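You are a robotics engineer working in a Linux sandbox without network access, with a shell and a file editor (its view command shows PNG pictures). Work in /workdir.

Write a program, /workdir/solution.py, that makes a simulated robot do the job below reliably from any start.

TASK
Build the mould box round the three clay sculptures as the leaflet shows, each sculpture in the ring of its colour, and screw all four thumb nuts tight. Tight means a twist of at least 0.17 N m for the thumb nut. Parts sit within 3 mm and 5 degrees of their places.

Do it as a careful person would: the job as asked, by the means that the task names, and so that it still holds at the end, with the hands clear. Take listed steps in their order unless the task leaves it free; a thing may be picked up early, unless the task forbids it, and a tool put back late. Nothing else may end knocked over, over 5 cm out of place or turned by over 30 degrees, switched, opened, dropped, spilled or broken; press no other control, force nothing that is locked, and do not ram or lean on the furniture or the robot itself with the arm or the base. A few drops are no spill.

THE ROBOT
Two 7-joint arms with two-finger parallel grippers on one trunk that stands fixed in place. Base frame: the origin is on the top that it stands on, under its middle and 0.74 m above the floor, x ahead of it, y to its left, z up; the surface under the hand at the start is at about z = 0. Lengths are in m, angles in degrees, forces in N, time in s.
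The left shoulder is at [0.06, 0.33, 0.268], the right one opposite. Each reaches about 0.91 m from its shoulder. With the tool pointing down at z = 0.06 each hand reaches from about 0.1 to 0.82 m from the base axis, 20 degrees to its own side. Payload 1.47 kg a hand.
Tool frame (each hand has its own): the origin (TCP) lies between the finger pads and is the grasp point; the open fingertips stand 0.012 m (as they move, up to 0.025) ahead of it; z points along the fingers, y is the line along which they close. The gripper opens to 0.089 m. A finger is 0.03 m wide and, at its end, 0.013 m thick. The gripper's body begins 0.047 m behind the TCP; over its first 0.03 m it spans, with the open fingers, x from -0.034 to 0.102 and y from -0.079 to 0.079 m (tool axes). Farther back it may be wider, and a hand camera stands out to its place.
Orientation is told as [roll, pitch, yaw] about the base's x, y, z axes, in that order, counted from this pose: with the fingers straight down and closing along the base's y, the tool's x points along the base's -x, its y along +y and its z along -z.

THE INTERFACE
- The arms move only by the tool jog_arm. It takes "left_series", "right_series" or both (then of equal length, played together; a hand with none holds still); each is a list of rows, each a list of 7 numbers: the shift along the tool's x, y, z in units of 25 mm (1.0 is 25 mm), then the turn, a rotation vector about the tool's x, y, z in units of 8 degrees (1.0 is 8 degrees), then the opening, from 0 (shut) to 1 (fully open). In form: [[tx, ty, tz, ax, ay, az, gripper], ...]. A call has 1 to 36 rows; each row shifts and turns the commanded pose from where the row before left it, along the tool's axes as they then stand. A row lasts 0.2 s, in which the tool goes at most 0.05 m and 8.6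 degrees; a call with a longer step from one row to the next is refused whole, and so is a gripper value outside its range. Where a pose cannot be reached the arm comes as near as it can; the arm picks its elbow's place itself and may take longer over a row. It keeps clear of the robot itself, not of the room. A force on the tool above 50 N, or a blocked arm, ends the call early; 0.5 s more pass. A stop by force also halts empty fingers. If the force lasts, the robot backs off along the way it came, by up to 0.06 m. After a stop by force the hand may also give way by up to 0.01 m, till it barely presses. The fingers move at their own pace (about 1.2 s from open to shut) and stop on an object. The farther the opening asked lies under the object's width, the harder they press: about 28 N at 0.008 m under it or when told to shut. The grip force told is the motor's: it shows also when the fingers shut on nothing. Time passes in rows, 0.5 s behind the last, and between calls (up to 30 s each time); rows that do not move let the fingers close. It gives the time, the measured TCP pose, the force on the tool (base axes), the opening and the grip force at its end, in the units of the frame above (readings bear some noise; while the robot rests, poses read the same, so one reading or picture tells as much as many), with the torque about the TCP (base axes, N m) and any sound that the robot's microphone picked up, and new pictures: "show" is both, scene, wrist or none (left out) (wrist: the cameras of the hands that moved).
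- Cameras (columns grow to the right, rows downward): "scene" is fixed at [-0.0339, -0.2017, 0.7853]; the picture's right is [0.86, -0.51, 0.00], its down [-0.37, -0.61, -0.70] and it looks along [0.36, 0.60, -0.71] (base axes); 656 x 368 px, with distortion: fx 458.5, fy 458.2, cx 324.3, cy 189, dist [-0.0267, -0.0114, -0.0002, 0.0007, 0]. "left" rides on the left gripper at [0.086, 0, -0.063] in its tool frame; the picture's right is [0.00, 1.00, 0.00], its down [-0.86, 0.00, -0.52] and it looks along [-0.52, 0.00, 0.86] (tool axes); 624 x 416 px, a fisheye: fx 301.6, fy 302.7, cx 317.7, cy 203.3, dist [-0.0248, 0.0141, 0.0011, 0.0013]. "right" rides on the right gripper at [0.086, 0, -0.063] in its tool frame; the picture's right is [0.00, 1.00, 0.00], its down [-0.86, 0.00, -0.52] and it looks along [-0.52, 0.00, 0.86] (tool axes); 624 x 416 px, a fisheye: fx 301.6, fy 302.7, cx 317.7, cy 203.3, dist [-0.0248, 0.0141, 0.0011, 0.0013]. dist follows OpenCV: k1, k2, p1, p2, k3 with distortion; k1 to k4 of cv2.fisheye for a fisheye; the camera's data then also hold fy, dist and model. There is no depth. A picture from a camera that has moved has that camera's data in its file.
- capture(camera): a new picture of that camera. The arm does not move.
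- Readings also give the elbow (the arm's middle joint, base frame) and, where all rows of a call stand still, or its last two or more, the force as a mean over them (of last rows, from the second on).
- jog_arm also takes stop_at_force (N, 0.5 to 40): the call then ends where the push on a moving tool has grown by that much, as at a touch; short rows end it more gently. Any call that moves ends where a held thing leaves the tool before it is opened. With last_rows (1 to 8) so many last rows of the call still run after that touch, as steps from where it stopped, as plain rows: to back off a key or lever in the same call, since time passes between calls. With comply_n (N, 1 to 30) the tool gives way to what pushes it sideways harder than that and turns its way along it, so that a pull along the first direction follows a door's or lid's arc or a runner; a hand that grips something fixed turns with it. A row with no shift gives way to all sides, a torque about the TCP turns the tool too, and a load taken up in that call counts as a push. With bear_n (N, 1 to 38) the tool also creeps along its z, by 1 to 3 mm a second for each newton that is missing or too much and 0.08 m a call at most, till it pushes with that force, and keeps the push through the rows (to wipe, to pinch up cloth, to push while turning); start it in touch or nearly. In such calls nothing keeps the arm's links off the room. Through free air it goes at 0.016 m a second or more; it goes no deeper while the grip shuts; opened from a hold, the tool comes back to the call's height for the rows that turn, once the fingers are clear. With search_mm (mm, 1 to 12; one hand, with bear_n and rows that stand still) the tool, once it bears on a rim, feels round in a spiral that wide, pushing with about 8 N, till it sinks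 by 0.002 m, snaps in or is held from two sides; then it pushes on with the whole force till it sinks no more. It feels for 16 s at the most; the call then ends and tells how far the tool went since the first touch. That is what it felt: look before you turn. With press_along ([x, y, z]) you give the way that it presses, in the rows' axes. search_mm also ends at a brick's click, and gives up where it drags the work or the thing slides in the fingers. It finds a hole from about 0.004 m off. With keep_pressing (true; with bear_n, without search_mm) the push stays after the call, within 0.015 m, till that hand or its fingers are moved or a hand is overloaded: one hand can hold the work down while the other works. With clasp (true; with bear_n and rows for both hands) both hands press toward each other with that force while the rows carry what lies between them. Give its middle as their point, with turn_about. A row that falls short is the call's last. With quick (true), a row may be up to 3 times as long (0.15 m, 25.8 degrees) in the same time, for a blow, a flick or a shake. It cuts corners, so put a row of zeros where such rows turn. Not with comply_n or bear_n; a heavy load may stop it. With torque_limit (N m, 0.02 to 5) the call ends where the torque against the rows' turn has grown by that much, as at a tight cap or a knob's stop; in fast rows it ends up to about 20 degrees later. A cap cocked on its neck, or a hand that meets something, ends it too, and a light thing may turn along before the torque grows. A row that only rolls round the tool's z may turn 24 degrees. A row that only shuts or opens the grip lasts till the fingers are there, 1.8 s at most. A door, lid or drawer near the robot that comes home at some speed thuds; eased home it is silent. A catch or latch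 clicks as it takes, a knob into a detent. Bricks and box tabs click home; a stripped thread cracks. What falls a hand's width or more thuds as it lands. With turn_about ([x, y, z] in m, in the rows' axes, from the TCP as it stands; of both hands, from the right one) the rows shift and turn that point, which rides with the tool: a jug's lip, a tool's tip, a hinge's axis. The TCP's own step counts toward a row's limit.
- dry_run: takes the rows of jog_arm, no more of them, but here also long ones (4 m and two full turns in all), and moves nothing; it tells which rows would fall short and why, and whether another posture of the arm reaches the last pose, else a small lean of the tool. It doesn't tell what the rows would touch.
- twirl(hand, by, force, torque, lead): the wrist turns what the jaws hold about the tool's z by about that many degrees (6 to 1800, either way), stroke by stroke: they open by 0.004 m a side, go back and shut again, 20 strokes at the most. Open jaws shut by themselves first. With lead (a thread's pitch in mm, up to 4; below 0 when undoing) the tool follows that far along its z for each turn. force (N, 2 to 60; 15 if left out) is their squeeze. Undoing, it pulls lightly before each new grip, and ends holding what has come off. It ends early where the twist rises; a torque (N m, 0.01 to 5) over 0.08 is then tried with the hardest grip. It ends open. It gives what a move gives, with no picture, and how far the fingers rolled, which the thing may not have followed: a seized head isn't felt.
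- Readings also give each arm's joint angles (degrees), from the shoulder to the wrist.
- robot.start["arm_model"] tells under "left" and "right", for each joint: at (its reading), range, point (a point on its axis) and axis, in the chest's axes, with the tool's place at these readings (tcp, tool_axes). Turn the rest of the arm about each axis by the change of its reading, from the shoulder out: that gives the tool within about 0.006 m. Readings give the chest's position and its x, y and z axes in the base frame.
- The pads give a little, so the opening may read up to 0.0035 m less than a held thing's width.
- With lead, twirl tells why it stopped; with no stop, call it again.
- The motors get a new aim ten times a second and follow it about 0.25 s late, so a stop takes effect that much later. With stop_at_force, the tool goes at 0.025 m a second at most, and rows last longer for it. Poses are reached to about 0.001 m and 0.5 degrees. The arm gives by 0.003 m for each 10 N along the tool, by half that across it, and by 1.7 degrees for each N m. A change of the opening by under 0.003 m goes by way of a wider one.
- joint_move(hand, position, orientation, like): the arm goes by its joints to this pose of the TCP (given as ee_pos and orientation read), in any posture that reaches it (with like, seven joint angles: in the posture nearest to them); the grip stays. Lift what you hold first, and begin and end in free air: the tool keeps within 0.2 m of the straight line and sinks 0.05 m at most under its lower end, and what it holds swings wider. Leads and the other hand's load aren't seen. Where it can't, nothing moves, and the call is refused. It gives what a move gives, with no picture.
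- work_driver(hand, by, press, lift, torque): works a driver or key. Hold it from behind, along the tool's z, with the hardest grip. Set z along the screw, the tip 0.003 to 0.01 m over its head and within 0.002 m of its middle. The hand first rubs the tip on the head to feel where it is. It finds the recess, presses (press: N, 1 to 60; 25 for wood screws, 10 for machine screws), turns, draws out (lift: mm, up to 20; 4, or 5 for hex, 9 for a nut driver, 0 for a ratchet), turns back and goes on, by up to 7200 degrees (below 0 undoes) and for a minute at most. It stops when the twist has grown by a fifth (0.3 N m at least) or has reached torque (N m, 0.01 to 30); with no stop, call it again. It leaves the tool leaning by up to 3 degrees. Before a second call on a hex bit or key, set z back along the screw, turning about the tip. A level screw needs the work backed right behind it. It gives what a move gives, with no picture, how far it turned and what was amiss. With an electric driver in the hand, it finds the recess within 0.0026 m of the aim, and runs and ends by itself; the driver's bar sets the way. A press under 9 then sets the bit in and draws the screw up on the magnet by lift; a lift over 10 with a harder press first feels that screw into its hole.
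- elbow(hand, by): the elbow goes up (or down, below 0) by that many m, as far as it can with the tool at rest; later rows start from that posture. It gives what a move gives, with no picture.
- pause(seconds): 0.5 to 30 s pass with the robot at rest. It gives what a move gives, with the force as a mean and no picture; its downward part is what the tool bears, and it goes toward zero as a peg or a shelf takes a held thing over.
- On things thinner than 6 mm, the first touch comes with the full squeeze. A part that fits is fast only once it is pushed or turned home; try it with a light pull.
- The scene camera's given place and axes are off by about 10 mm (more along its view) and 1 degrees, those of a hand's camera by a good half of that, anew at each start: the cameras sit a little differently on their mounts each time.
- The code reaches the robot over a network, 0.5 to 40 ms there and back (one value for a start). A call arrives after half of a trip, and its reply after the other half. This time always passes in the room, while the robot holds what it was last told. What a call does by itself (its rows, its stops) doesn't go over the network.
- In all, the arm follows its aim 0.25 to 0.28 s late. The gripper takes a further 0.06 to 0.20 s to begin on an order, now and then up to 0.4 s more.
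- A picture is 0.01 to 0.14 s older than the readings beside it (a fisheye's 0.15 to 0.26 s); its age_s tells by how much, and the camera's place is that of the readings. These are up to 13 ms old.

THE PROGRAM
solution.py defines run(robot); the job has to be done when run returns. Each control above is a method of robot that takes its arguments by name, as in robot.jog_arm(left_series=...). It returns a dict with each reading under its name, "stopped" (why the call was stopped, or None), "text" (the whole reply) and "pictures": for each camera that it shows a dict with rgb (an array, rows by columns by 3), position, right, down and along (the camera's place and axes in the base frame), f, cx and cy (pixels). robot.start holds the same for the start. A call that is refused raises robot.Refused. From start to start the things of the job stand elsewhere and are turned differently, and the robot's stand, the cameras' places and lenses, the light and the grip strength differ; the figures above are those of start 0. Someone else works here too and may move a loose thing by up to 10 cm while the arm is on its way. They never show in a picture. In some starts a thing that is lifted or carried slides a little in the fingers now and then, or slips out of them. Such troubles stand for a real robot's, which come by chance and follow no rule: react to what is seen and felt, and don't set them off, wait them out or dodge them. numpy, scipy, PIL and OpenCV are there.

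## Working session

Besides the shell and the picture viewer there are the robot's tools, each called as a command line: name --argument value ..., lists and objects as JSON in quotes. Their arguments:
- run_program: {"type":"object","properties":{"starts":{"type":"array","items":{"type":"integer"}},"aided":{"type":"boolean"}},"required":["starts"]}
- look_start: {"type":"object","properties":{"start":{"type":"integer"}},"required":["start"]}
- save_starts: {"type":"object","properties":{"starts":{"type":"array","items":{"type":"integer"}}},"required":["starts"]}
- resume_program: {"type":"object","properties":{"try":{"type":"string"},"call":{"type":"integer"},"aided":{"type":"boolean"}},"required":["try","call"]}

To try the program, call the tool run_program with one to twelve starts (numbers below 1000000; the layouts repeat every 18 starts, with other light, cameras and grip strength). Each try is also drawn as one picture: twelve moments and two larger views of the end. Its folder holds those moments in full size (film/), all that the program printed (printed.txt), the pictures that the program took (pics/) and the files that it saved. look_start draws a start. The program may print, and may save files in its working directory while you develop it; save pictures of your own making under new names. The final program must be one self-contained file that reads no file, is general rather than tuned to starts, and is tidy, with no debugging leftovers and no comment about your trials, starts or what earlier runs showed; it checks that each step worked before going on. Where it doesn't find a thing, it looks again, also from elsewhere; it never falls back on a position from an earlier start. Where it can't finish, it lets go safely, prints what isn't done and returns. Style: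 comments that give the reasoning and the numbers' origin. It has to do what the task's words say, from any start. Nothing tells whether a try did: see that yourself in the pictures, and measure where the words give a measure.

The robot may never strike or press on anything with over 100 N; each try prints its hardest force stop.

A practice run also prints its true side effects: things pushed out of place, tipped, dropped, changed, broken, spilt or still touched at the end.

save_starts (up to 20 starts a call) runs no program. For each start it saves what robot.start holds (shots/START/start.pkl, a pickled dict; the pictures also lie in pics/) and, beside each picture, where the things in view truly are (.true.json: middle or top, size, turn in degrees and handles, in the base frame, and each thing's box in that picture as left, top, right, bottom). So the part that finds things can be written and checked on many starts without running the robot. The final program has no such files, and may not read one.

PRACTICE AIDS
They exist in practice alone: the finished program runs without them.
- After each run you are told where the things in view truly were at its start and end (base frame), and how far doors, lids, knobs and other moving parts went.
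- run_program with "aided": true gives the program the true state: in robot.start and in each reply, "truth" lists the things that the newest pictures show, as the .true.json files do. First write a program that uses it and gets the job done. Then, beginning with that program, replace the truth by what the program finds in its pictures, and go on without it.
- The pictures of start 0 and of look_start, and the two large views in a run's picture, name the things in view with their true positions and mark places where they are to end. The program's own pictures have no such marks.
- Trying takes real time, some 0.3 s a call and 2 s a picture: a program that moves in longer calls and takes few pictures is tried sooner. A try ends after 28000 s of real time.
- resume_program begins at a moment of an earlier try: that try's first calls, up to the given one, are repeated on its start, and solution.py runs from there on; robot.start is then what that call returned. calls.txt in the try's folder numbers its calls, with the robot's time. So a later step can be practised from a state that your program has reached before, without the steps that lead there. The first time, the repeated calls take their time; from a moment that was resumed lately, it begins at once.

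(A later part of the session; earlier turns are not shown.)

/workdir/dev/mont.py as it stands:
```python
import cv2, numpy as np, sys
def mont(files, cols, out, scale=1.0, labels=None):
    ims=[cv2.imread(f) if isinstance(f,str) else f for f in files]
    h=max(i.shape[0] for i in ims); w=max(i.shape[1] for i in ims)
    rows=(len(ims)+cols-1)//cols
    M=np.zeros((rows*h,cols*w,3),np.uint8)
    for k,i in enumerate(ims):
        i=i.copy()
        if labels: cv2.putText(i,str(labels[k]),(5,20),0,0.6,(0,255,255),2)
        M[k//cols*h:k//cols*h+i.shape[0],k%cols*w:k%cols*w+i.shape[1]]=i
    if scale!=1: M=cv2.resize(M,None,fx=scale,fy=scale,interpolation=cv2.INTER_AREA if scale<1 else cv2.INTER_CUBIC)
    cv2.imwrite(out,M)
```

View /workdir/v/a.png

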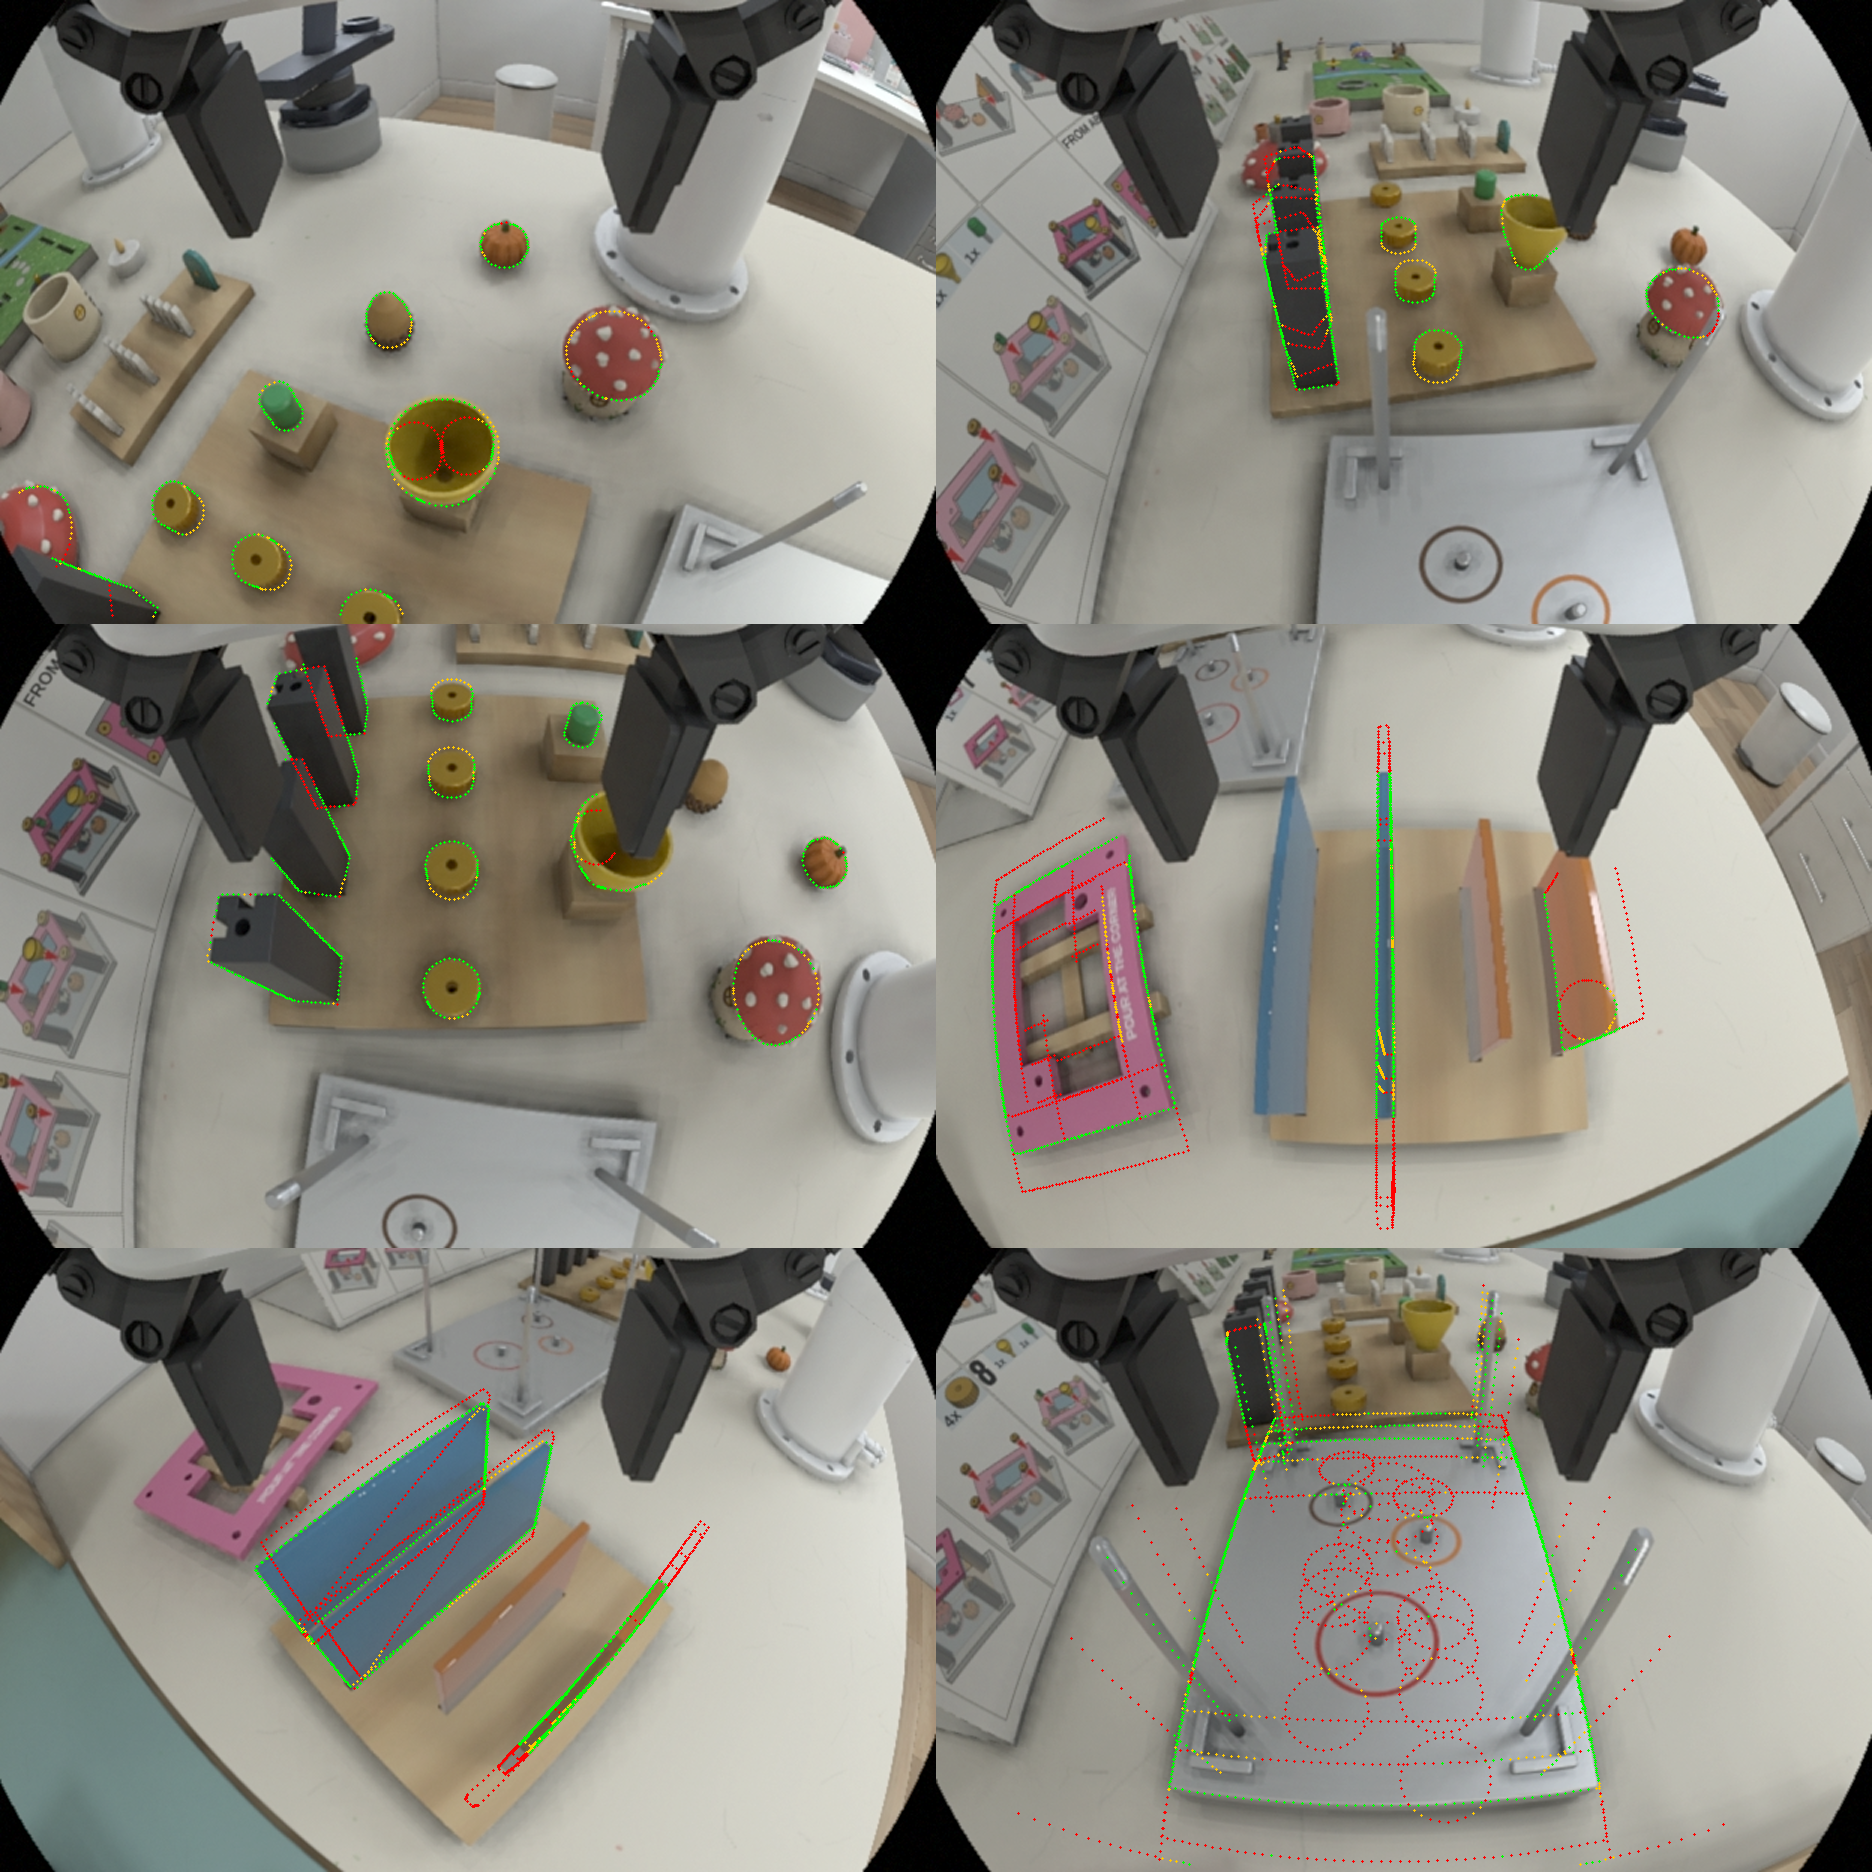

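```bash
cd /workdir; ls; ls dev src runs; cat src/a_geom.py src/b_kit.py
```

```text
dev
pics
runs
shots
solution.py
start0
v
dev:
ba1.py
ba2.py
cal1.pkl
cal2.pkl
col.py
e1.py
geo.py
lib0.py
meas.py
mont.py
src
t1.py
vt.py

runs:
002_start0
003_start0
004_start3
005_start3
006_start1
008_start1ls: cannot access 'src': No such file or directory
cat: src/a_geom.py: No such file or directory
cat: src/b_kit.py: No such file or directory
```

```bash
cd /workdir; cat src/c_view.py; cat dev/lib0.py; cat dev/vt.py dev/t1.py
```

```text
import numpy as np, cv2, pickle, sys
from scipy.spatial.transform import Rotation as Rot
np.set_printoptions(suppress=True,linewidth=200)
_log=open('log.txt','w')
def log(*a): print(*a,file=_log,flush=True)
R0=np.diag([-1.,1.,-1.])
def rpy(r=0,p=0,y=0): return Rot.from_euler('xyz',[r,p,y],degrees=True).as_matrix()@R0
CAM=np.array([0.086,0,-0.063])
class Arm:
    def __init__(s,robot,side):
        s.r=robot; s.side=side; s.last=robot.start; s.grip=min(1,s.last[side+'_gripper_width']/0.089); s.sync()
    def sync(s): s.cp=s.p; s.cR=s.R
    @property
    def p(s): return np.array(s.last[s.side+'_ee_pos'])
    @property
    def R(s): return rpy(*s.last[s.side+'_orientation'])
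    @property
    def F(s): return np.array(s.last.get(s.side+'_mean force',s.last[s.side+'_ft_force']))
    @property
    def T(s): return np.array(s.last[s.side+'_wrist_torque'])
    @property
    def w(s): return s.last[s.side+'_gripper_width']
    @property
    def q(s): return s.last[s.side+'_joint angles']
    def rows(s,p,R,p0,Ra,step=0.04,astep=8,grip=None):
        g=s.grip if grip is None else grip
        rv=Rot.from_matrix(Ra.T@R).as_rotvec(degrees=True)
        n=int(max(1,np.ceil(np.linalg.norm(p-p0)/step),np.ceil(np.linalg.norm(rv)/astep)))
        out=[]
        for i in range(n):
            Ri=Ra@Rot.from_rotvec(rv*i/n,degrees=True).as_matrix()
            out.append([*(Ri.T@(p-p0)/n/0.025),*(rv/n/8),g])
        return [[float(x) for x in r] for r in out]
    def jog(s,rows,**k):
        for i in range(0,len(rows),36):
            s.last=s.r.jog_arm(**{s.side+'_series':rows[i:i+36]},**k)
            if s.last['stopped']: log('STOP',s.last['stopped']); break
        return s.last
    def show(s,t=''):
        log(t,'p',(s.p*1000).round(1),'o',s.last[s.side+'_orientation'],'F',s.F.round(1),'T',s.T,'w',s.w,'q',np.round(s.q).astype(int))
    def go(s,p,R=None,step=0.04,grip=None,still=2,quiet=True,**k):
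        if grip is not None: s.grip=grip
        p=np.array(p,float); R=s.cR if R is None else R
        s.jog(s.rows(p,R,s.cp,s.cR,step)+[[0,0,0,0,0,0,s.grip]]*still,**k)
        e=s.p-p; er=Rot.from_matrix(s.R@R.T).as_rotvec(degrees=True)
        s.cp=p; s.cR=R
        bad=np.linalg.norm(e)>0.003 or np.linalg.norm(er)>1
        if s.last['stopped'] or bad: s.sync()
        if bad or not quiet: s.show(f'go err {(e*1000).round(1)} {er.round(1)}')
        return s.last
    def setgrip(s,g,n=1):
        s.grip=g; s.jog([[0,0,0,0,0,0,g]]*n); log('grip',g,s.w,s.last[s.side+'_gripper_force'],s.F)
    def snap(s,name):
        r=s.r.capture(camera=s.side); pic=r['pictures'][s.side]
        pickle.dump(dict(pic=pic,truth=r.get('truth'),p=s.p,R=s.R,w=s.w,q=s.q),open(name+'.pkl','wb'))
        return r
    def look(s,target,dist,R,name):
        along=R@np.array([-0.5159,0,0.8567])
        s.go(np.array(target)-along*dist-R@CAM,R); return s.snap(name)
def thing(robot,name,k=0): 
    t=[t for t in robot.start['truth'] if t['name']==name][k]; return np.array(t['centre']),t['yaw']
def Rz(a): return Rot.from_euler('z',a,degrees=True).as_matrix()
import pickle,json,glob,time
for f in ['a_geom','b_kit','c_view']: exec(open(f'/workdir/dev/src/{f}.py').read())
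from mont import mont
np.set_printoptions(suppress=True,precision=2,linewidth=200)
def mk(cal): return pose(cal[:3],axes=turn(cal[3:6]))
def V(f,mount=np.eye(4)):
    d=pickle.load(open(f,'rb')); v=View(d['pic'],mount,pose(d['p']*1000,axes=d['R']),d['w']*1000); v.truth=d.get('truth'); return v
def draw(v,items,scale=2,crop=None):
    im=cv2.resize(np.clip(255*(v.rgb[...,::-1]/255)**0.75,0,255).astype(np.uint8),None,fx=scale,fy=scale,interpolation=cv2.INTER_CUBIC)
    for feats,T,*bl in items:
        own,seen,across,found=sightings(v,feats,T,bl[0] if bl else (),2.5)
        uv=v.project(apply(T,own)); r=abs(((uv-seen)*across).sum(1))
        for p,f,rr in zip(uv,found,r):
            cv2.circle(im,tuple(((p+.5)*scale-.5).round().astype(int)),1,(0,255,0) if f and rr<1.2 else (0,200,255) if f else (0,0,255),-1)
    if crop is not None:
        c=((v.project(np.array(crop[0],float))+.5)*scale).astype(int); h=crop[1]*scale; im=np.pad(im,((h,h),(h,h),(0,0)))[max(c[1],0):max(c[1],0)+2*h,max(c[0],0):max(c[0],0)+2*h]
    return np.ascontiguousarray(im[::-1,::-1])
from vt import *
M=mk(pickle.load(open('cal2.pkl','rb'))[0]); d='../runs/008_start1/'
ims=[]
K=[(COTTAGE,0),(PUMPKIN,0),(ACORN,0),(POST,8),(NUT,8),(FUNNEL,12),(PIN,12),(FRAME,14),(LONG_WALL,5),(SHORT_WALL,5),(BASE,0)]
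for n in ['scA','rodB','nutA','wA','wC','pegA']:
    v=V(d+n+'.pkl',M); items=[]; t=time.time()
    for k,z in K:
        for T in search(v,k,v.eye,260,z):
            T,s=fit(v,k.features,T); 
            if s>0.3: print(n,k.name,T[:3,3],round(yaw_of(T),1),round(s,2)); items.append((k.features,T))
    print(time.time()-t); ims.append(draw(v,items,1.5))
mont(ims,2,'../v/a.png')cat: src/c_view.py: No such file or directory
```

```bash
cd /workdir/dev; cat src/a_geom.py src/b_kit.py
```

```text
import cv2
import numpy as np
from scipy.spatial.transform import Rotation

X, Y, Z = np.eye(3)


# ---------------------------------------------------------------- geometry

def turn(vector):
    """Rotation matrix of a rotation vector in degrees."""
    return Rotation.from_rotvec(vector, degrees=True).as_matrix()


def turn_vector(matrix):
    return Rotation.from_matrix(matrix).as_rotvec(degrees=True)


def pose(place=(0, 0, 0), yaw=0.0, axes=None):
    """4 x 4 pose from a place and either a yaw or a rotation matrix."""
    T = np.eye(4)
    T[:3, :3] = turn(yaw * Z) if axes is None else axes
    T[:3, 3] = place
    return T


def inverse(T):
    return pose(-T[:3, :3].T @ T[:3, 3], axes=T[:3, :3].T)


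def apply(T, points):
    return np.asarray(points, float) @ T[:3, :3].T + T[:3, 3]


def shifted(T, by):
    return pose(T[:3, 3] + by, axes=T[:3, :3])


def yaw_of(T):
    return np.degrees(np.arctan2(T[1, 0], T[0, 0]))


def wrap(angle, period=360):
    return (angle + period / 2) % period - period / 2


def norm(v):
    return np.linalg.norm(v, axis=-1)


def unit(v):
    return v / (norm(v)[..., None] + 1e-12)


def angle_between(a, b):
    return np.degrees(np.arccos(np.clip(unit(a) @ unit(b), -1, 1)))


def circle(radius, z, n=24, at=(0, 0)):
    a = np.linspace(0, 2 * np.pi, n, endpoint=False)
    return np.c_[at[0] + radius * np.cos(a), at[1] + radius * np.sin(a), np.full(n, z)]


def lathe(profile, n=24):
    """Points of a round body from its (radius, height) pairs."""
    return np.vstack([circle(r, z, n) for r, z in profile])


def corners(box):
    """The eight corners of a box given as (low corner, high corner)."""
    return np.array([[box[i][0], box[j][1], box[k][2]]
                     for i in (0, 1) for j in (0, 1) for k in (0, 1)], float)


def along_loop(loop, spacing):
    """Evenly spaced points on a closed polygon, with its direction at each."""
    sides = np.roll(loop, -1, axis=0) - loop
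    ends = np.cumsum(norm(sides))
    n = int(np.clip(ends[-1] / spacing, 24, 240))
    s = (np.arange(n) + 0.5) * ends[-1] / n
    i = np.searchsorted(ends, s)
    way = unit(sides[i])
    return loop[i] + way * (s - ends[i] + norm(sides[i]))[:, None], way


def silhouette(points, eye, spacing):
    """Outline of the convex body round `points` as seen from `eye`: points on
    it, and at each the outward direction square to the line of sight."""
    ahead = unit(points.mean(0) - eye)
    side = unit(np.cross(ahead, [0.31, 0.87, 0.38]))
    rays = points - eye
    flat = np.c_[rays @ side, rays @ np.cross(ahead, side)] / (rays @ ahead)[:, None]
    hull = cv2.convexHull(np.float32(flat * 1000), returnPoints=False).ravel()
    on, way = along_loop(points[hull], spacing)
    out = unit(np.cross(way, on - eye))
    return on, out * np.sign(np.sum(out * (on - points.mean(0))))


def crosses(box, start, ends, margin=0.0):
    """Which of the segments from `start` to `ends` pass through the box."""
    way = ends - start
    way = np.where(np.abs(way) < 1e-9, 1e-9, way)
    a = (np.array(box[0]) - margin - start) / way
    b = (np.array(box[1]) + margin - start) / way
    enter, leave = np.minimum(a, b).max(-1), np.maximum(a, b).min(-1)
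    return (enter < leave) & (enter < 1) & (leave > 0)


def box_distance(box, points):
    """Signed distance of points from a box, negative inside."""
    d = np.maximum(np.array(box[0]) - points, points - np.array(box[1]))
    return norm(np.maximum(d, 0)) + np.minimum(d.max(-1), 0)


# ---------------------------------------------------------------- the kit
# Sizes are the kit's own, measured with the calibrated hand camera. Each part's
# origin is the middle of its underside.

PLATE_TOP = 14.0
ROD_TOP = 114.0
ROD_RADIUS = 2.5
RODS = [(78, 52), (-78, 52), (-78, -52), (78, -52)]
POST_TOP = PLATE_TOP + 80
FRAME_TOP = POST_TOP + 8
PEG_HEIGHT = 10.0
# Ring colour: its middle (where the peg is) and its radius.
RINGS = {"red": ((-38, 2), 23.35), "orange": ((16, -20), 15.33), "brown": ((42, 22), 15.33)}
RING_HEIGHT = 14.7


class Kind:
    """A convex part: `body` is the hull of what shows in its colour, `period`
    the turn after which its outline repeats (0 if it is round)."""

    def __init__(self, name, colour, body, period=0, solid=None):
        self.name, self.colour, self.body, self.period = name, colour, body, period
        self.solid = body if solid is None else solid
        self.box = (self.solid.min(0), self.solid.max(0))
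        self.middle = (body.min(0) + body.max(0)) / 2
        self.height = self.box[1][2]
        self.blocks = [self.box]

    def outline(self, eye, spacing):
        return silhouette(self.body, eye, spacing)

    def features(self, eye, spacing):
        """What a picture from `eye` should show, as (cue, points, outward)."""
        return [(self.colour, *self.outline(eye, spacing))]


class FrameKind(Kind):
    """The clamp frame also shows the edges of its window."""

    WINDOW = np.array([(-66, -40), (-66, 14), (-40, 14), (-40, 40),
                       (66, 40), (66, -14), (38, -14), (38, -40)], float)

    def __init__(self, *args, **kwargs):
        super().__init__(*args, **kwargs)
        self.blocks = [((-90, -64, 0), (90, -40, 8)), ((-90, 40, 0), (90, 64, 8)),
                       ((-90, -40, 0), (-66, 40, 8)), ((66, -40, 0), (90, 40, 8)),
                       ((-66, 14, 0), (-40, 40, 8)), ((38, -40, 0), (66, -14, 8))]
        self.middle = np.array([0.0, 52, 8])

    def outline(self, eye, spacing):
        rim, rim_out = silhouette(self.body, eye, spacing)
        on, way = along_loop(np.c_[self.WINDOW, np.zeros(8)], spacing)
        out = np.cross(Z, way)
        # A window side that faces the eye ends at its lower edge, others at the upper.
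        on[:, 2] = np.where(np.sum(out * (eye - on), axis=1) > 0, 0, self.height)
        return np.vstack([rim, on]), np.vstack([rim_out, out])


class BaseKind(Kind):
    """The base shows its plate's upper edge, the rods and the rings."""

    def __init__(self, *args, **kwargs):
        super().__init__(*args, **kwargs)
        self.middle = np.array([0.0, 0, PLATE_TOP])

    def outline(self, eye, spacing):
        top = np.array([(-103, -77), (103, -77), (103, 77), (-103, 77)], float)
        on, way = along_loop(np.c_[top, np.full(4, PLATE_TOP)], spacing)
        return on, np.cross(way, Z)

    def rings(self):
        points = [circle(r, RING_HEIGHT, 32, at) for at, r in RINGS.values()]
        return np.vstack(points), np.tile(circle(1, 0, 32), (3, 1))

    def features(self, eye, spacing):
        rods = np.array([(x, y, z) for x, y in RODS for z in np.arange(26, ROD_TOP - 3, 4)])
        return [("step", *self.outline(eye, spacing)), ("ring", *self.rings()),
                ("rod", rods, unit(np.cross(Z, rods - eye)))]


def block(length, width, height):
    return corners(((-length / 2, -width / 2, 0), (length / 2, width / 2, height)))


CAP = [(23, 30), (25, 33), (24, 39), (20, 46), (13, 52), (5, 55)]
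CUP = [(7, 18), (17, 38), (20, 50), (20, 54)]
KNOB = [(8, 18), (8, 36), (6, 38)]

BASE = BaseKind("base", "steel", block(206, 154, PLATE_TOP), 360)
ACORN = Kind("acorn", "tan", lathe([(7, 0), (12, 4), (13.5, 12), (11.5, 22), (7, 31), (1, 36)]))
PUMPKIN = Kind("pumpkin", "orange", lathe([(8, 0), (14, 5), (16.5, 13), (14, 21), (8, 26)]))
COTTAGE = Kind("cottage", "red", lathe(CAP), solid=lathe([(20, 0)] + CAP))
POST = Kind("corner post", "dark", block(22, 22, 80), 90)
SHORT_WALL = Kind("short wall", "amber", block(91, 5, 80), 180)
LONG_WALL = Kind("long wall", "blue", block(143, 5, 80), 180)
FRAME = FrameKind("clamp frame", "pink", block(180, 128, 8), 180)
NUT = Kind("thumb nut", "yellow", lathe([(12, 0), (12, 14)]))
FUNNEL = Kind("funnel", "yellow", lathe(CUP), solid=lathe([(5.5, 0)] + CUP))
PIN = Kind("depth pin", "green", lathe(KNOB), solid=lathe([(3, 0)] + KNOB))


# ---------------------------------------------------------------- the gripper

FULL_OPENING = 89.0
DOWN = np.diag([-1.0, 1.0, -1.0])      # tool axes at orientation zero


def fingertip(opening):
    """How far the fingertips stand ahead of the TCP. They swing on 55 mm links,
    from 12 mm when open to 24.3 mm when shut (by touching the table)."""
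    return np.sqrt(55 ** 2 - (opening / 2 - 9) ** 2) - 30


def gripper_boxes(opening):
    """The gripper in its tool frame, as seen from the side by the other hand."""
    tip, pad = fingertip(opening), opening / 2
    boxes = [((-27, -52, -150), (27, 52, -45)),         # body
             ((-9, -85, -90), (9, 85, -44)),            # knuckles
             ((-58, -18, -120), (-27, 18, -75)),        # box on its back
             ((27, -16, -125), (108, 16, -58))]         # camera and strut
    for x, outer, z0, z1 in ((16, 14, tip - 50, tip), (14, 33, tip - 78, tip - 46)):
        boxes.append(((-x, pad, z0), (x, pad + outer, z1)))
        boxes.append(((-x, -pad - outer, z0), (x, -pad, z1)))
    return boxes
```

```bash
cd /workdir/dev; cat src/c_view.py; cat mont.py; cat e1.py; cat meas.py
```

```text
# ---------------------------------------------------------------- pictures

def ramp(value, low, high):
    return np.clip((value - low) / (high - low), 0, 1)


# How much a pixel is of each colour, from a = log(R/G), b = log(B/G) and
# v = log(R), all relative to the table top. The limits lie midway between each
# part and what it may be seen against (table 0, 0; wood 0.16, -0.25).
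COLOURS = {
    "steel": lambda a, b, v: ramp(b - a, 0.035, 0.085) * ramp(b - a, 0.3, 0.2) * ramp(v, -1.1, -0.8),
    "pink": lambda a, b, v: ramp(a, 0.2, 0.42) * ramp(b, 0.1, 0.24),
    "red": lambda a, b, v: ramp(a, 0.3, 0.6) * ramp(b, -0.4, -0.2) * ramp(b, 0.25, 0.1),
    "orange": lambda a, b, v: ramp(a, 0.3, 0.46) * ramp(b, -0.2, -0.4),
    "tan": lambda a, b, v: (ramp(a, 0.1, 0.2) * ramp(a, 0.46, 0.36)
                            * ramp(b, -0.22, -0.38) * ramp(b, -0.95, -0.7)),
    "amber": lambda a, b, v: ramp(a, 0.19, 0.32) * ramp(b, 0.1, 0.0) * ramp(b + a, -0.5, -0.25),
    "blue": lambda a, b, v: ramp(b - a, 0.2, 0.5) * ramp(b, 0.08, 0.18) * ramp(a, 0.0, -0.1),
    "green": lambda a, b, v: ramp(a, -0.2, -0.5) * ramp(b, -0.1, -0.3),
    "yellow": lambda a, b, v: ramp(b, -0.5, -0.85) * ramp(a + 0.1 * b, 0.42, 0.3) * ramp(a, -0.1, 0.05),
    "dark": lambda a, b, v: ramp(v, -0.6, -1.0) * ramp(b - a, -0.3, -0.12) * ramp(b - a, 0.5, 0.3),
}


class View:
    """One picture of a hand camera, with the hand as it stood."""

    def __init__(self, picture, mount, tool, opening):
        self.rgb = picture["rgb"].astype(np.float32)
        u, _, vt = np.linalg.svd(np.array([picture[k] for k in ("right", "down", "along")]).T)
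        self.given = pose(np.array(picture["position"]) * 1000, axes=u @ vt)
        self.focal = np.array([picture["f"], picture["fy"]])
        self.centre = np.array([picture["cx"], picture["cy"]])
        self.lens = np.array(picture["dist"])
        self.tool, self.opening = tool, opening
        self.remount(mount)
        self.balanced = None
        self.maps = {}

    def remount(self, mount):
        """Applies the correction for how the camera really sits on the hand."""
        self.camera = self.given @ mount
        self.eye = self.camera[:3, 3]

    def project(self, points):
        q = (points - self.eye) @ self.camera[:3, :3]
        r = np.hypot(q[..., 0], q[..., 1]) + 1e-9
        t = np.arctan2(r, q[..., 2])
        t2, k = t * t, self.lens
        bent = t * (1 + t2 * (k[0] + t2 * (k[1] + t2 * (k[2] + t2 * k[3]))))
        return q[..., :2] * (bent / r)[..., None] * self.focal + self.centre

    def pixel_size(self, point):
        return norm(point - self.eye) / self.focal[0]

    @staticmethod
    def sample(image, uv):
        """Image values at any array of pixel places; 0 outside the picture."""
        flat = uv.reshape(-1, 2).astype(np.float32)
        padded = np.zeros((len(flat) // 1024 + 1, 1024, 2), np.float32)
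        padded.reshape(-1, 2)[:len(flat)] = flat
        values = cv2.remap(image, padded, None, cv2.INTER_LINEAR)
        return values.reshape(-1, *image.shape[2:])[:len(flat)].reshape(uv.shape[:-1] + image.shape[2:])

    def in_picture(self, uv):
        height, width = self.rgb.shape[:2]
        # The fisheye's black corners begin 330 px from the middle.
        return ((uv > 4) & (uv < (width - 5, height - 5))).all(-1) & (norm(uv - self.centre) < 315)

    def clear(self, points, blocks=()):
        """Which points are in the picture, not in line with the hand's own
        fingers, and not behind any of the (pose, box) blocks."""
        free = self.in_picture(self.project(points))
        to_tool = inverse(self.tool)
        eye, ends = apply(to_tool, self.eye), apply(to_tool, points)
        for i, box in enumerate(gripper_boxes(self.opening)):
            if i != 3:
                free &= ~crosses(box, eye, eye + 500 * unit(ends - eye), 1.0)
        for where, box in blocks:
            back = inverse(where)
            free &= ~crosses(box, apply(back, self.eye), apply(back, points), 1.0)
        return free

    def chroma(self):
        """a, b and v of COLOURS. The table's colour is the commonest pale one
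        where the table must be; it lies near (0.02, -0.1) in every light."""
        if self.balanced is None:
            logs = np.log(cv2.GaussianBlur(self.rgb, (0, 0), 0.6) + 1)
            spots = np.mgrid[0:520:8, -700:800:8, 0:1].reshape(3, -1).T.astype(float)
            seen = self.sample(logs, self.project(spots[self.clear(spots)]))
            tint = seen[:, ::2] - seen[:, 1:2]
            pale = (norm(tint - (0.02, -0.1)) < 0.17) & (seen[:, 1] > np.log(70))
            white, level = np.array([0.02, -0.1]), np.log(140)
            if pale.sum() > 30:
                tint, levels = tint[pale], seen[pale, 1]
                trial = tint[::len(tint) // 200 + 1]
                white = trial[(norm(trial[:, None] - tint) < 0.025).sum(1).argmax()]
                near = norm(tint - white) < 0.03
                white, level = tint[near].mean(0), np.median(levels[near])
            red, green, blue = np.moveaxis(logs, -1, 0)
            self.balanced = (red - green - white[0], blue - green - white[1], red - level - white[0])
        return self.balanced

    def colour(self, name):
        if name not in self.maps:
            self.maps[name] = COLOURS[name](*self.chroma()).astype(np.float32)
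        return self.maps[name]

    def measure(self, cue, points, outward, reach):
        """Looks up to `reach` px to both sides of each point for its cue.
        Returns where it is, the direction looked along, and whether found."""
        uv = self.project(points)
        across = self.project(points + 0.2 * outward) - uv
        across = unit(across) if cue != "step" and cue != "ring" else self.square_to(points, outward, uv)
        s = np.arange(-reach - 8, reach + 8.01, 0.5)
        line = uv[:, None] + s[:, None] * across[:, None]
        rgb = self.sample(self.rgb, line)
        rows, near = np.arange(len(uv)), np.abs(s) <= reach
        slope = np.gradient(rgb, axis=1)
        if cue == "ring":
            # A thin line that is darker than the steel in blue.
            blue = rgb[..., 2]
            beside = np.minimum(np.roll(blue, 7, 1), np.roll(blue, -7, 1))
            fine = 1 - blue / (beside + 1)
            score, least = fine, 0.1
        elif cue == "rod":
            # Two steps one rod's width apart, of whatever shade.
            half = (ROD_RADIUS / self.pixel_size(points) * 2)[:, None]
            index = np.arange(len(s), dtype=np.float32)
            steps = norm(slope).astype(np.float32)
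            sides = [self.sample(steps, np.stack(np.broadcast_arrays(index + h, rows[:, None]), -1))
                     for h in (-half, half)]
            score = fine = np.sqrt(sides[0] * sides[1])
            least = 2.0
        elif cue == "step":
            score = fine = norm(slope)
            least = 2.0
        else:
            share = self.sample(self.colour(cue), line)
            score = sum(np.roll(share, k, 1) - np.roll(share, -k, 1) for k in range(2, 6)) / 4
            least = 0.35
        best = np.argmax(np.where(near, score * (1 - 0.3 * np.abs(s) / reach), -9), axis=1)
        if cue in COLOURS:
            # The colour's limit is biased by blur; the steepest change is not.
            change = unit(rgb[rows, best + 5] - rgb[rows, best - 5])
            fine = np.sum(slope * change[:, None], axis=-1)
        fine = np.where(np.abs(s - s[best, None]) <= 2, fine, 0)
        weight = np.maximum(fine - 0.55 * fine.max(1, keepdims=True), 0) + 1e-9 * (s == s[best, None])
        offset = (weight * s).sum(1) / weight.sum(1)
        return uv + offset[:, None] * across, across, score[rows, best] > least

    def square_to(self, points, outward, uv):
        """Picture direction square to a level edge, pointing outward."""
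        along = unit(self.project(points + 0.2 * np.cross(Z, outward)) - uv)
        return np.c_[-along[:, 1], along[:, 0]]


# ---------------------------------------------------------------- finding things

LEVEL = np.array([0.0, 1, 1, 0, 0, 1])
# Spreads (mm along, degrees about the base's axes) that a fit may use.
ON_TABLE = (20, 20, 0, 0, 0, 20)
ANY_HEIGHT = (20, 20, 20, 0, 0, 20)


def nudged(T, change, axes, pivot):
    """T shifted by change[:3] and turned by change[3:] about `pivot`, both in `axes`."""
    spin = turn(axes @ change[3:])
    return pose(pivot + axes @ change[:3] + spin @ (T[:3, 3] - pivot), axes=spin @ T[:3, :3])


def sightings(view, features, T, blocks, reach):
    """Measures the visible features of a thing at T: their own points, where
    they are seen, across which direction, and whether they were found."""
    own, seen, across, found = [np.zeros((0, 3))], [np.zeros((0, 2))], [np.zeros((0, 2))], [np.zeros(0, bool)]
    eye = apply(inverse(T), view.eye)
    for cue, points, outward in features(eye, 3 * view.pixel_size(T[:3, 3])):
        visible = view.clear(apply(T, points), blocks)
        if visible.any():
            result = view.measure(cue, apply(T, points[visible]), outward[visible] @ T[:3, :3].T, reach)
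            for store, part in zip((own, seen, across, found), (points[visible], *result)):
                store.append(part)
    return [np.concatenate(store) for store in (own, seen, across, found)]


def robust_solve(misses, spread, scale, rounds=4):
    """Gauss-Newton from zero with Cauchy weights and a Gaussian prior."""
    spread = np.array(spread, float)
    free = np.flatnonzero(spread)
    x = np.zeros(len(spread))
    for _ in range(rounds):
        r = misses(x)
        J = np.array([(misses(x + 0.01 * np.eye(len(x))[i]) - r) / 0.01 for i in free]).T
        w = 1 / (1 + (r / scale) ** 2)
        prior = 1 / spread[free] ** 2
        x[free] -= np.linalg.solve(J.T @ (J * w[:, None]) + np.diag(prior), J.T @ (w * r) + prior * x[free])
    return x


def fit(view, features, T, spread=ON_TABLE, blocks=(), reaches=(6, 3, 2), axes=np.eye(3), pivot=None):
    """Moves the pose T until the features lie on what the picture shows.
    Returns the pose and the share of the visible points that then agree."""
    pivot = T[:3, 3] if pivot is None else pivot
    first, support = T, 0.0
    for reach in reaches:
        own, seen, across, found = sightings(view, features, T, blocks, reach)
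        if found.sum() < 12:
            return T, 0.0

        def misses(change):
            uv = view.project(apply(nudged(first, change, axes, pivot), own[found]))
            return np.sum((uv - seen[found]) * across[found], axis=1)

        change = robust_solve(misses, spread, reach / 4, rounds=5)
        T = nudged(first, change, axes, pivot)
        support = np.sum(np.abs(misses(change)) < 1.2) / len(own)
    return T, support


def search(view, kind, near, radius, z, yaws=None, rest=np.eye(4), most=6):
    """Poses within `radius` of `near` where the kind's outline has its colour
    inside and another outside, best first. `rest` is how it lies at height z."""
    colour = view.colour(kind.colour)
    size = norm(kind.box[1] - kind.box[0])
    if yaws is None:
        yaws = np.arange(0, kind.period or 1, min(15, 700 / size))
    step = max(2.0, size / 50)
    line = np.arange(-radius, radius + 1, step)
    grid = np.stack(np.meshgrid(line, line, [0.0]), -1).reshape(-1, 3)
    grid = grid[norm(grid) <= radius] + (near[0], near[1], z)
    results = []
    for yaw in yaws:
        turned = pose(yaw=yaw) @ rest
        places = grid[view.sample(colour, view.project(grid + apply(turned, kind.middle))) > 0.3]
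        # The outline hardly changes within a tile of 40 mm.
        tiles, member = np.unique(np.floor(places / 40), axis=0, return_inverse=True)
        for i in range(len(tiles)):
            group = places[member.ravel() == i]
            T = shifted(turned, group.mean(0))
            on, out = kind.outline(apply(inverse(T), view.eye), size / 14)
            gap = max(0.7 * step, 1.5 * view.pixel_size(T[:3, 3]))
            inner, outer = (view.sample(colour, view.project(group[:, None] + apply(turned, on + g * out)))
                            for g in (-gap, 1.5 * gap))
            scores = np.mean(inner * (1 - 0.8 * outer), axis=1)
            results += [(scores[j], group[j], turned) for j in np.argsort(-scores)[:12]]
    chosen = []
    for score, place, turned in sorted(results, key=lambda r: -r[0]):
        if score < 0.4 or len(chosen) == most:
            break
        if all(norm(place + turned[:3, 3] - T[:3, 3]) > 15 for T in chosen):
            chosen.append(shifted(turned, place))
    return chosen
import cv2, numpy as np, sys
def mont(files, cols, out, scale=1.0, labels=None):
    ims=[cv2.imread(f) if isinstance(f,str) else f for f in files]
    h=max(i.shape[0] for i in ims); w=max(i.shape[1] for i in ims)
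    rows=(len(ims)+cols-1)//cols
    M=np.zeros((rows*h,cols*w,3),np.uint8)
    for k,i in enumerate(ims):
        i=i.copy()
        if labels: cv2.putText(i,str(labels[k]),(5,20),0,0.6,(0,255,255),2)
        M[k//cols*h:k//cols*h+i.shape[0],k%cols*w:k%cols*w+i.shape[1]]=i
    if scale!=1: M=cv2.resize(M,None,fx=scale,fy=scale,interpolation=cv2.INTER_AREA if scale<1 else cv2.INTER_CUBIC)
    cv2.imwrite(out,M)
def run(robot):
    a=Arm(robot,'left'); b=Arm(robot,'right')
    c,y=thing(robot,'mould box base'); c[2]=0.014
    b.go([0.35,-0.3,0.38],rpy(0,0,-60))
    a.go([0.33,0.45,0.28],rpy(0,0,-60))
    def see(name,t,d,R,zs=0.22):
        along=R@np.array([-0.5159,0,0.8567]); q=np.array(t)-along*d-R@CAM
        if a.cp[2]<zs: a.go([a.cp[0],a.cp[1],zs],still=0)
        a.go([q[0],q[1],max(zs,q[2])],R,still=0); a.go(q,still=4); a.snap(name)
    # touch the plate top
    p=c+Rz(y)@[0,0.04,0]
    a.go([p[0],p[1],0.2],rpy(0,0,y+20),grip=0); a.go([p[0],p[1],0.08],rpy(0,0,y)); a.go([p[0],p[1],0.048]);a.go([p[0],p[1],0.028],step=0.001,stop_at_force=3,quiet=False)
    a.go([p[0],p[1],0.2]); a.setgrip(1)
    rod=c+Rz(y)@[0.079,0.053,0.09]
    see('rodA',rod,0.12,rpy(0,0,-60)); see('rodB',rod,0.12,rpy(0,-15,-100))
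    see('pegA',c+Rz(y)@[0.0,0.0,0.0],0.2,rpy(0,-10,y)); see('pegB',c+Rz(y)@[0.07,-0.04,0.0],0.2,rpy(0,0,y))
    p0,_=thing(robot,'corner post',0); p0[2]=0.088
    see('postA',p0,0.12,rpy(0,15,-90)); see('postB',p0,0.13,rpy(0,0,-45))
    n,_=thing(robot,'thumb nut'); see('nutA',n+[0,-0.02,0],0.2,rpy(0,15,-90)); 
    f,_=thing(robot,'pouring funnel'); see('funA',f+[0,-0.03,0],0.17,rpy(0,-10,-90)); see('funB',f+[0.0,-0.03,0],0.19,rpy(0,15,-150))
    see('scA',[0.19,0.2,0.02],0.25,rpy(0,-10,-160))
    fr,fy=thing(robot,'clamp frame'); see('frA',fr,0.2,rpy(0,20,-90)); see('frB',fr,0.2,rpy(0,0,0));see('frC',fr,0.22,rpy(0,10,-150))
    w,wy=thing(robot,'long wall',0); see('wA',w,0.2,rpy(0,10,wy));see('wB',w,0.22,rpy(0,0,wy+90));see('wC',w,0.22,rpy(0,0,wy+45))
    # gripper from the side
    a.go([0.33,0.45,0.25],rpy(0,0,-90)); a.go([0.35,0.25,0.2],rpy(0,0,-180))
    R=rpy(0,-50,90)
    b.go([0.35,-0.25,0.33],rpy(0,0,0)); b.go([0.35,-0.15,0.33],rpy(0,-25,45))
    b.look([0.35,0.25,0.27],0.33,R,'side0'); b.show('b')
    def both(name):
        r=robot.capture(camera='right'); pickle.dump(dict(pic=r['pictures']['right'],p=a.p,R=a.R,w=a.w),open(name+'.pkl','wb'))
    both('gx1')
    a.setgrip(0.3); both('gx2')
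    a.go(a.cp,rpy(0,0,-90)); both('gy2'); a.setgrip(0.7); both('gy3'); a.setgrip(1); both('gy1'); a.setgrip(0); both('gy0')
from mont import *
from geo import *
from ba1 import setcal,Rz
def grid(c,o,u,v,w,h,res,step,gain=1.0,lab=None):
    im=c.plane(o,u,v,w,h,res)[...,::-1]; im=np.clip(255*(im/255.*gain)**0.8,0,255).astype(np.uint8).copy()
    H,W=im.shape[:2]; ov=im.copy()
    for k in range(-30,31):
        x=int(round((W-1)/2+k*step/res)); y=int(round((H-1)/2+k*step/res))
        cv2.line(ov,(x,0),(x,H),(255,255,0) if k else (0,0,255),1); cv2.line(ov,(0,y),(W,y),(255,255,0) if k else (0,0,255),1)
    im=cv2.addWeighted(im,0.72,ov,0.28,0)
    if lab: cv2.putText(im,lab,(4,16),0,0.5,(0,255,255),1)
    return im
```

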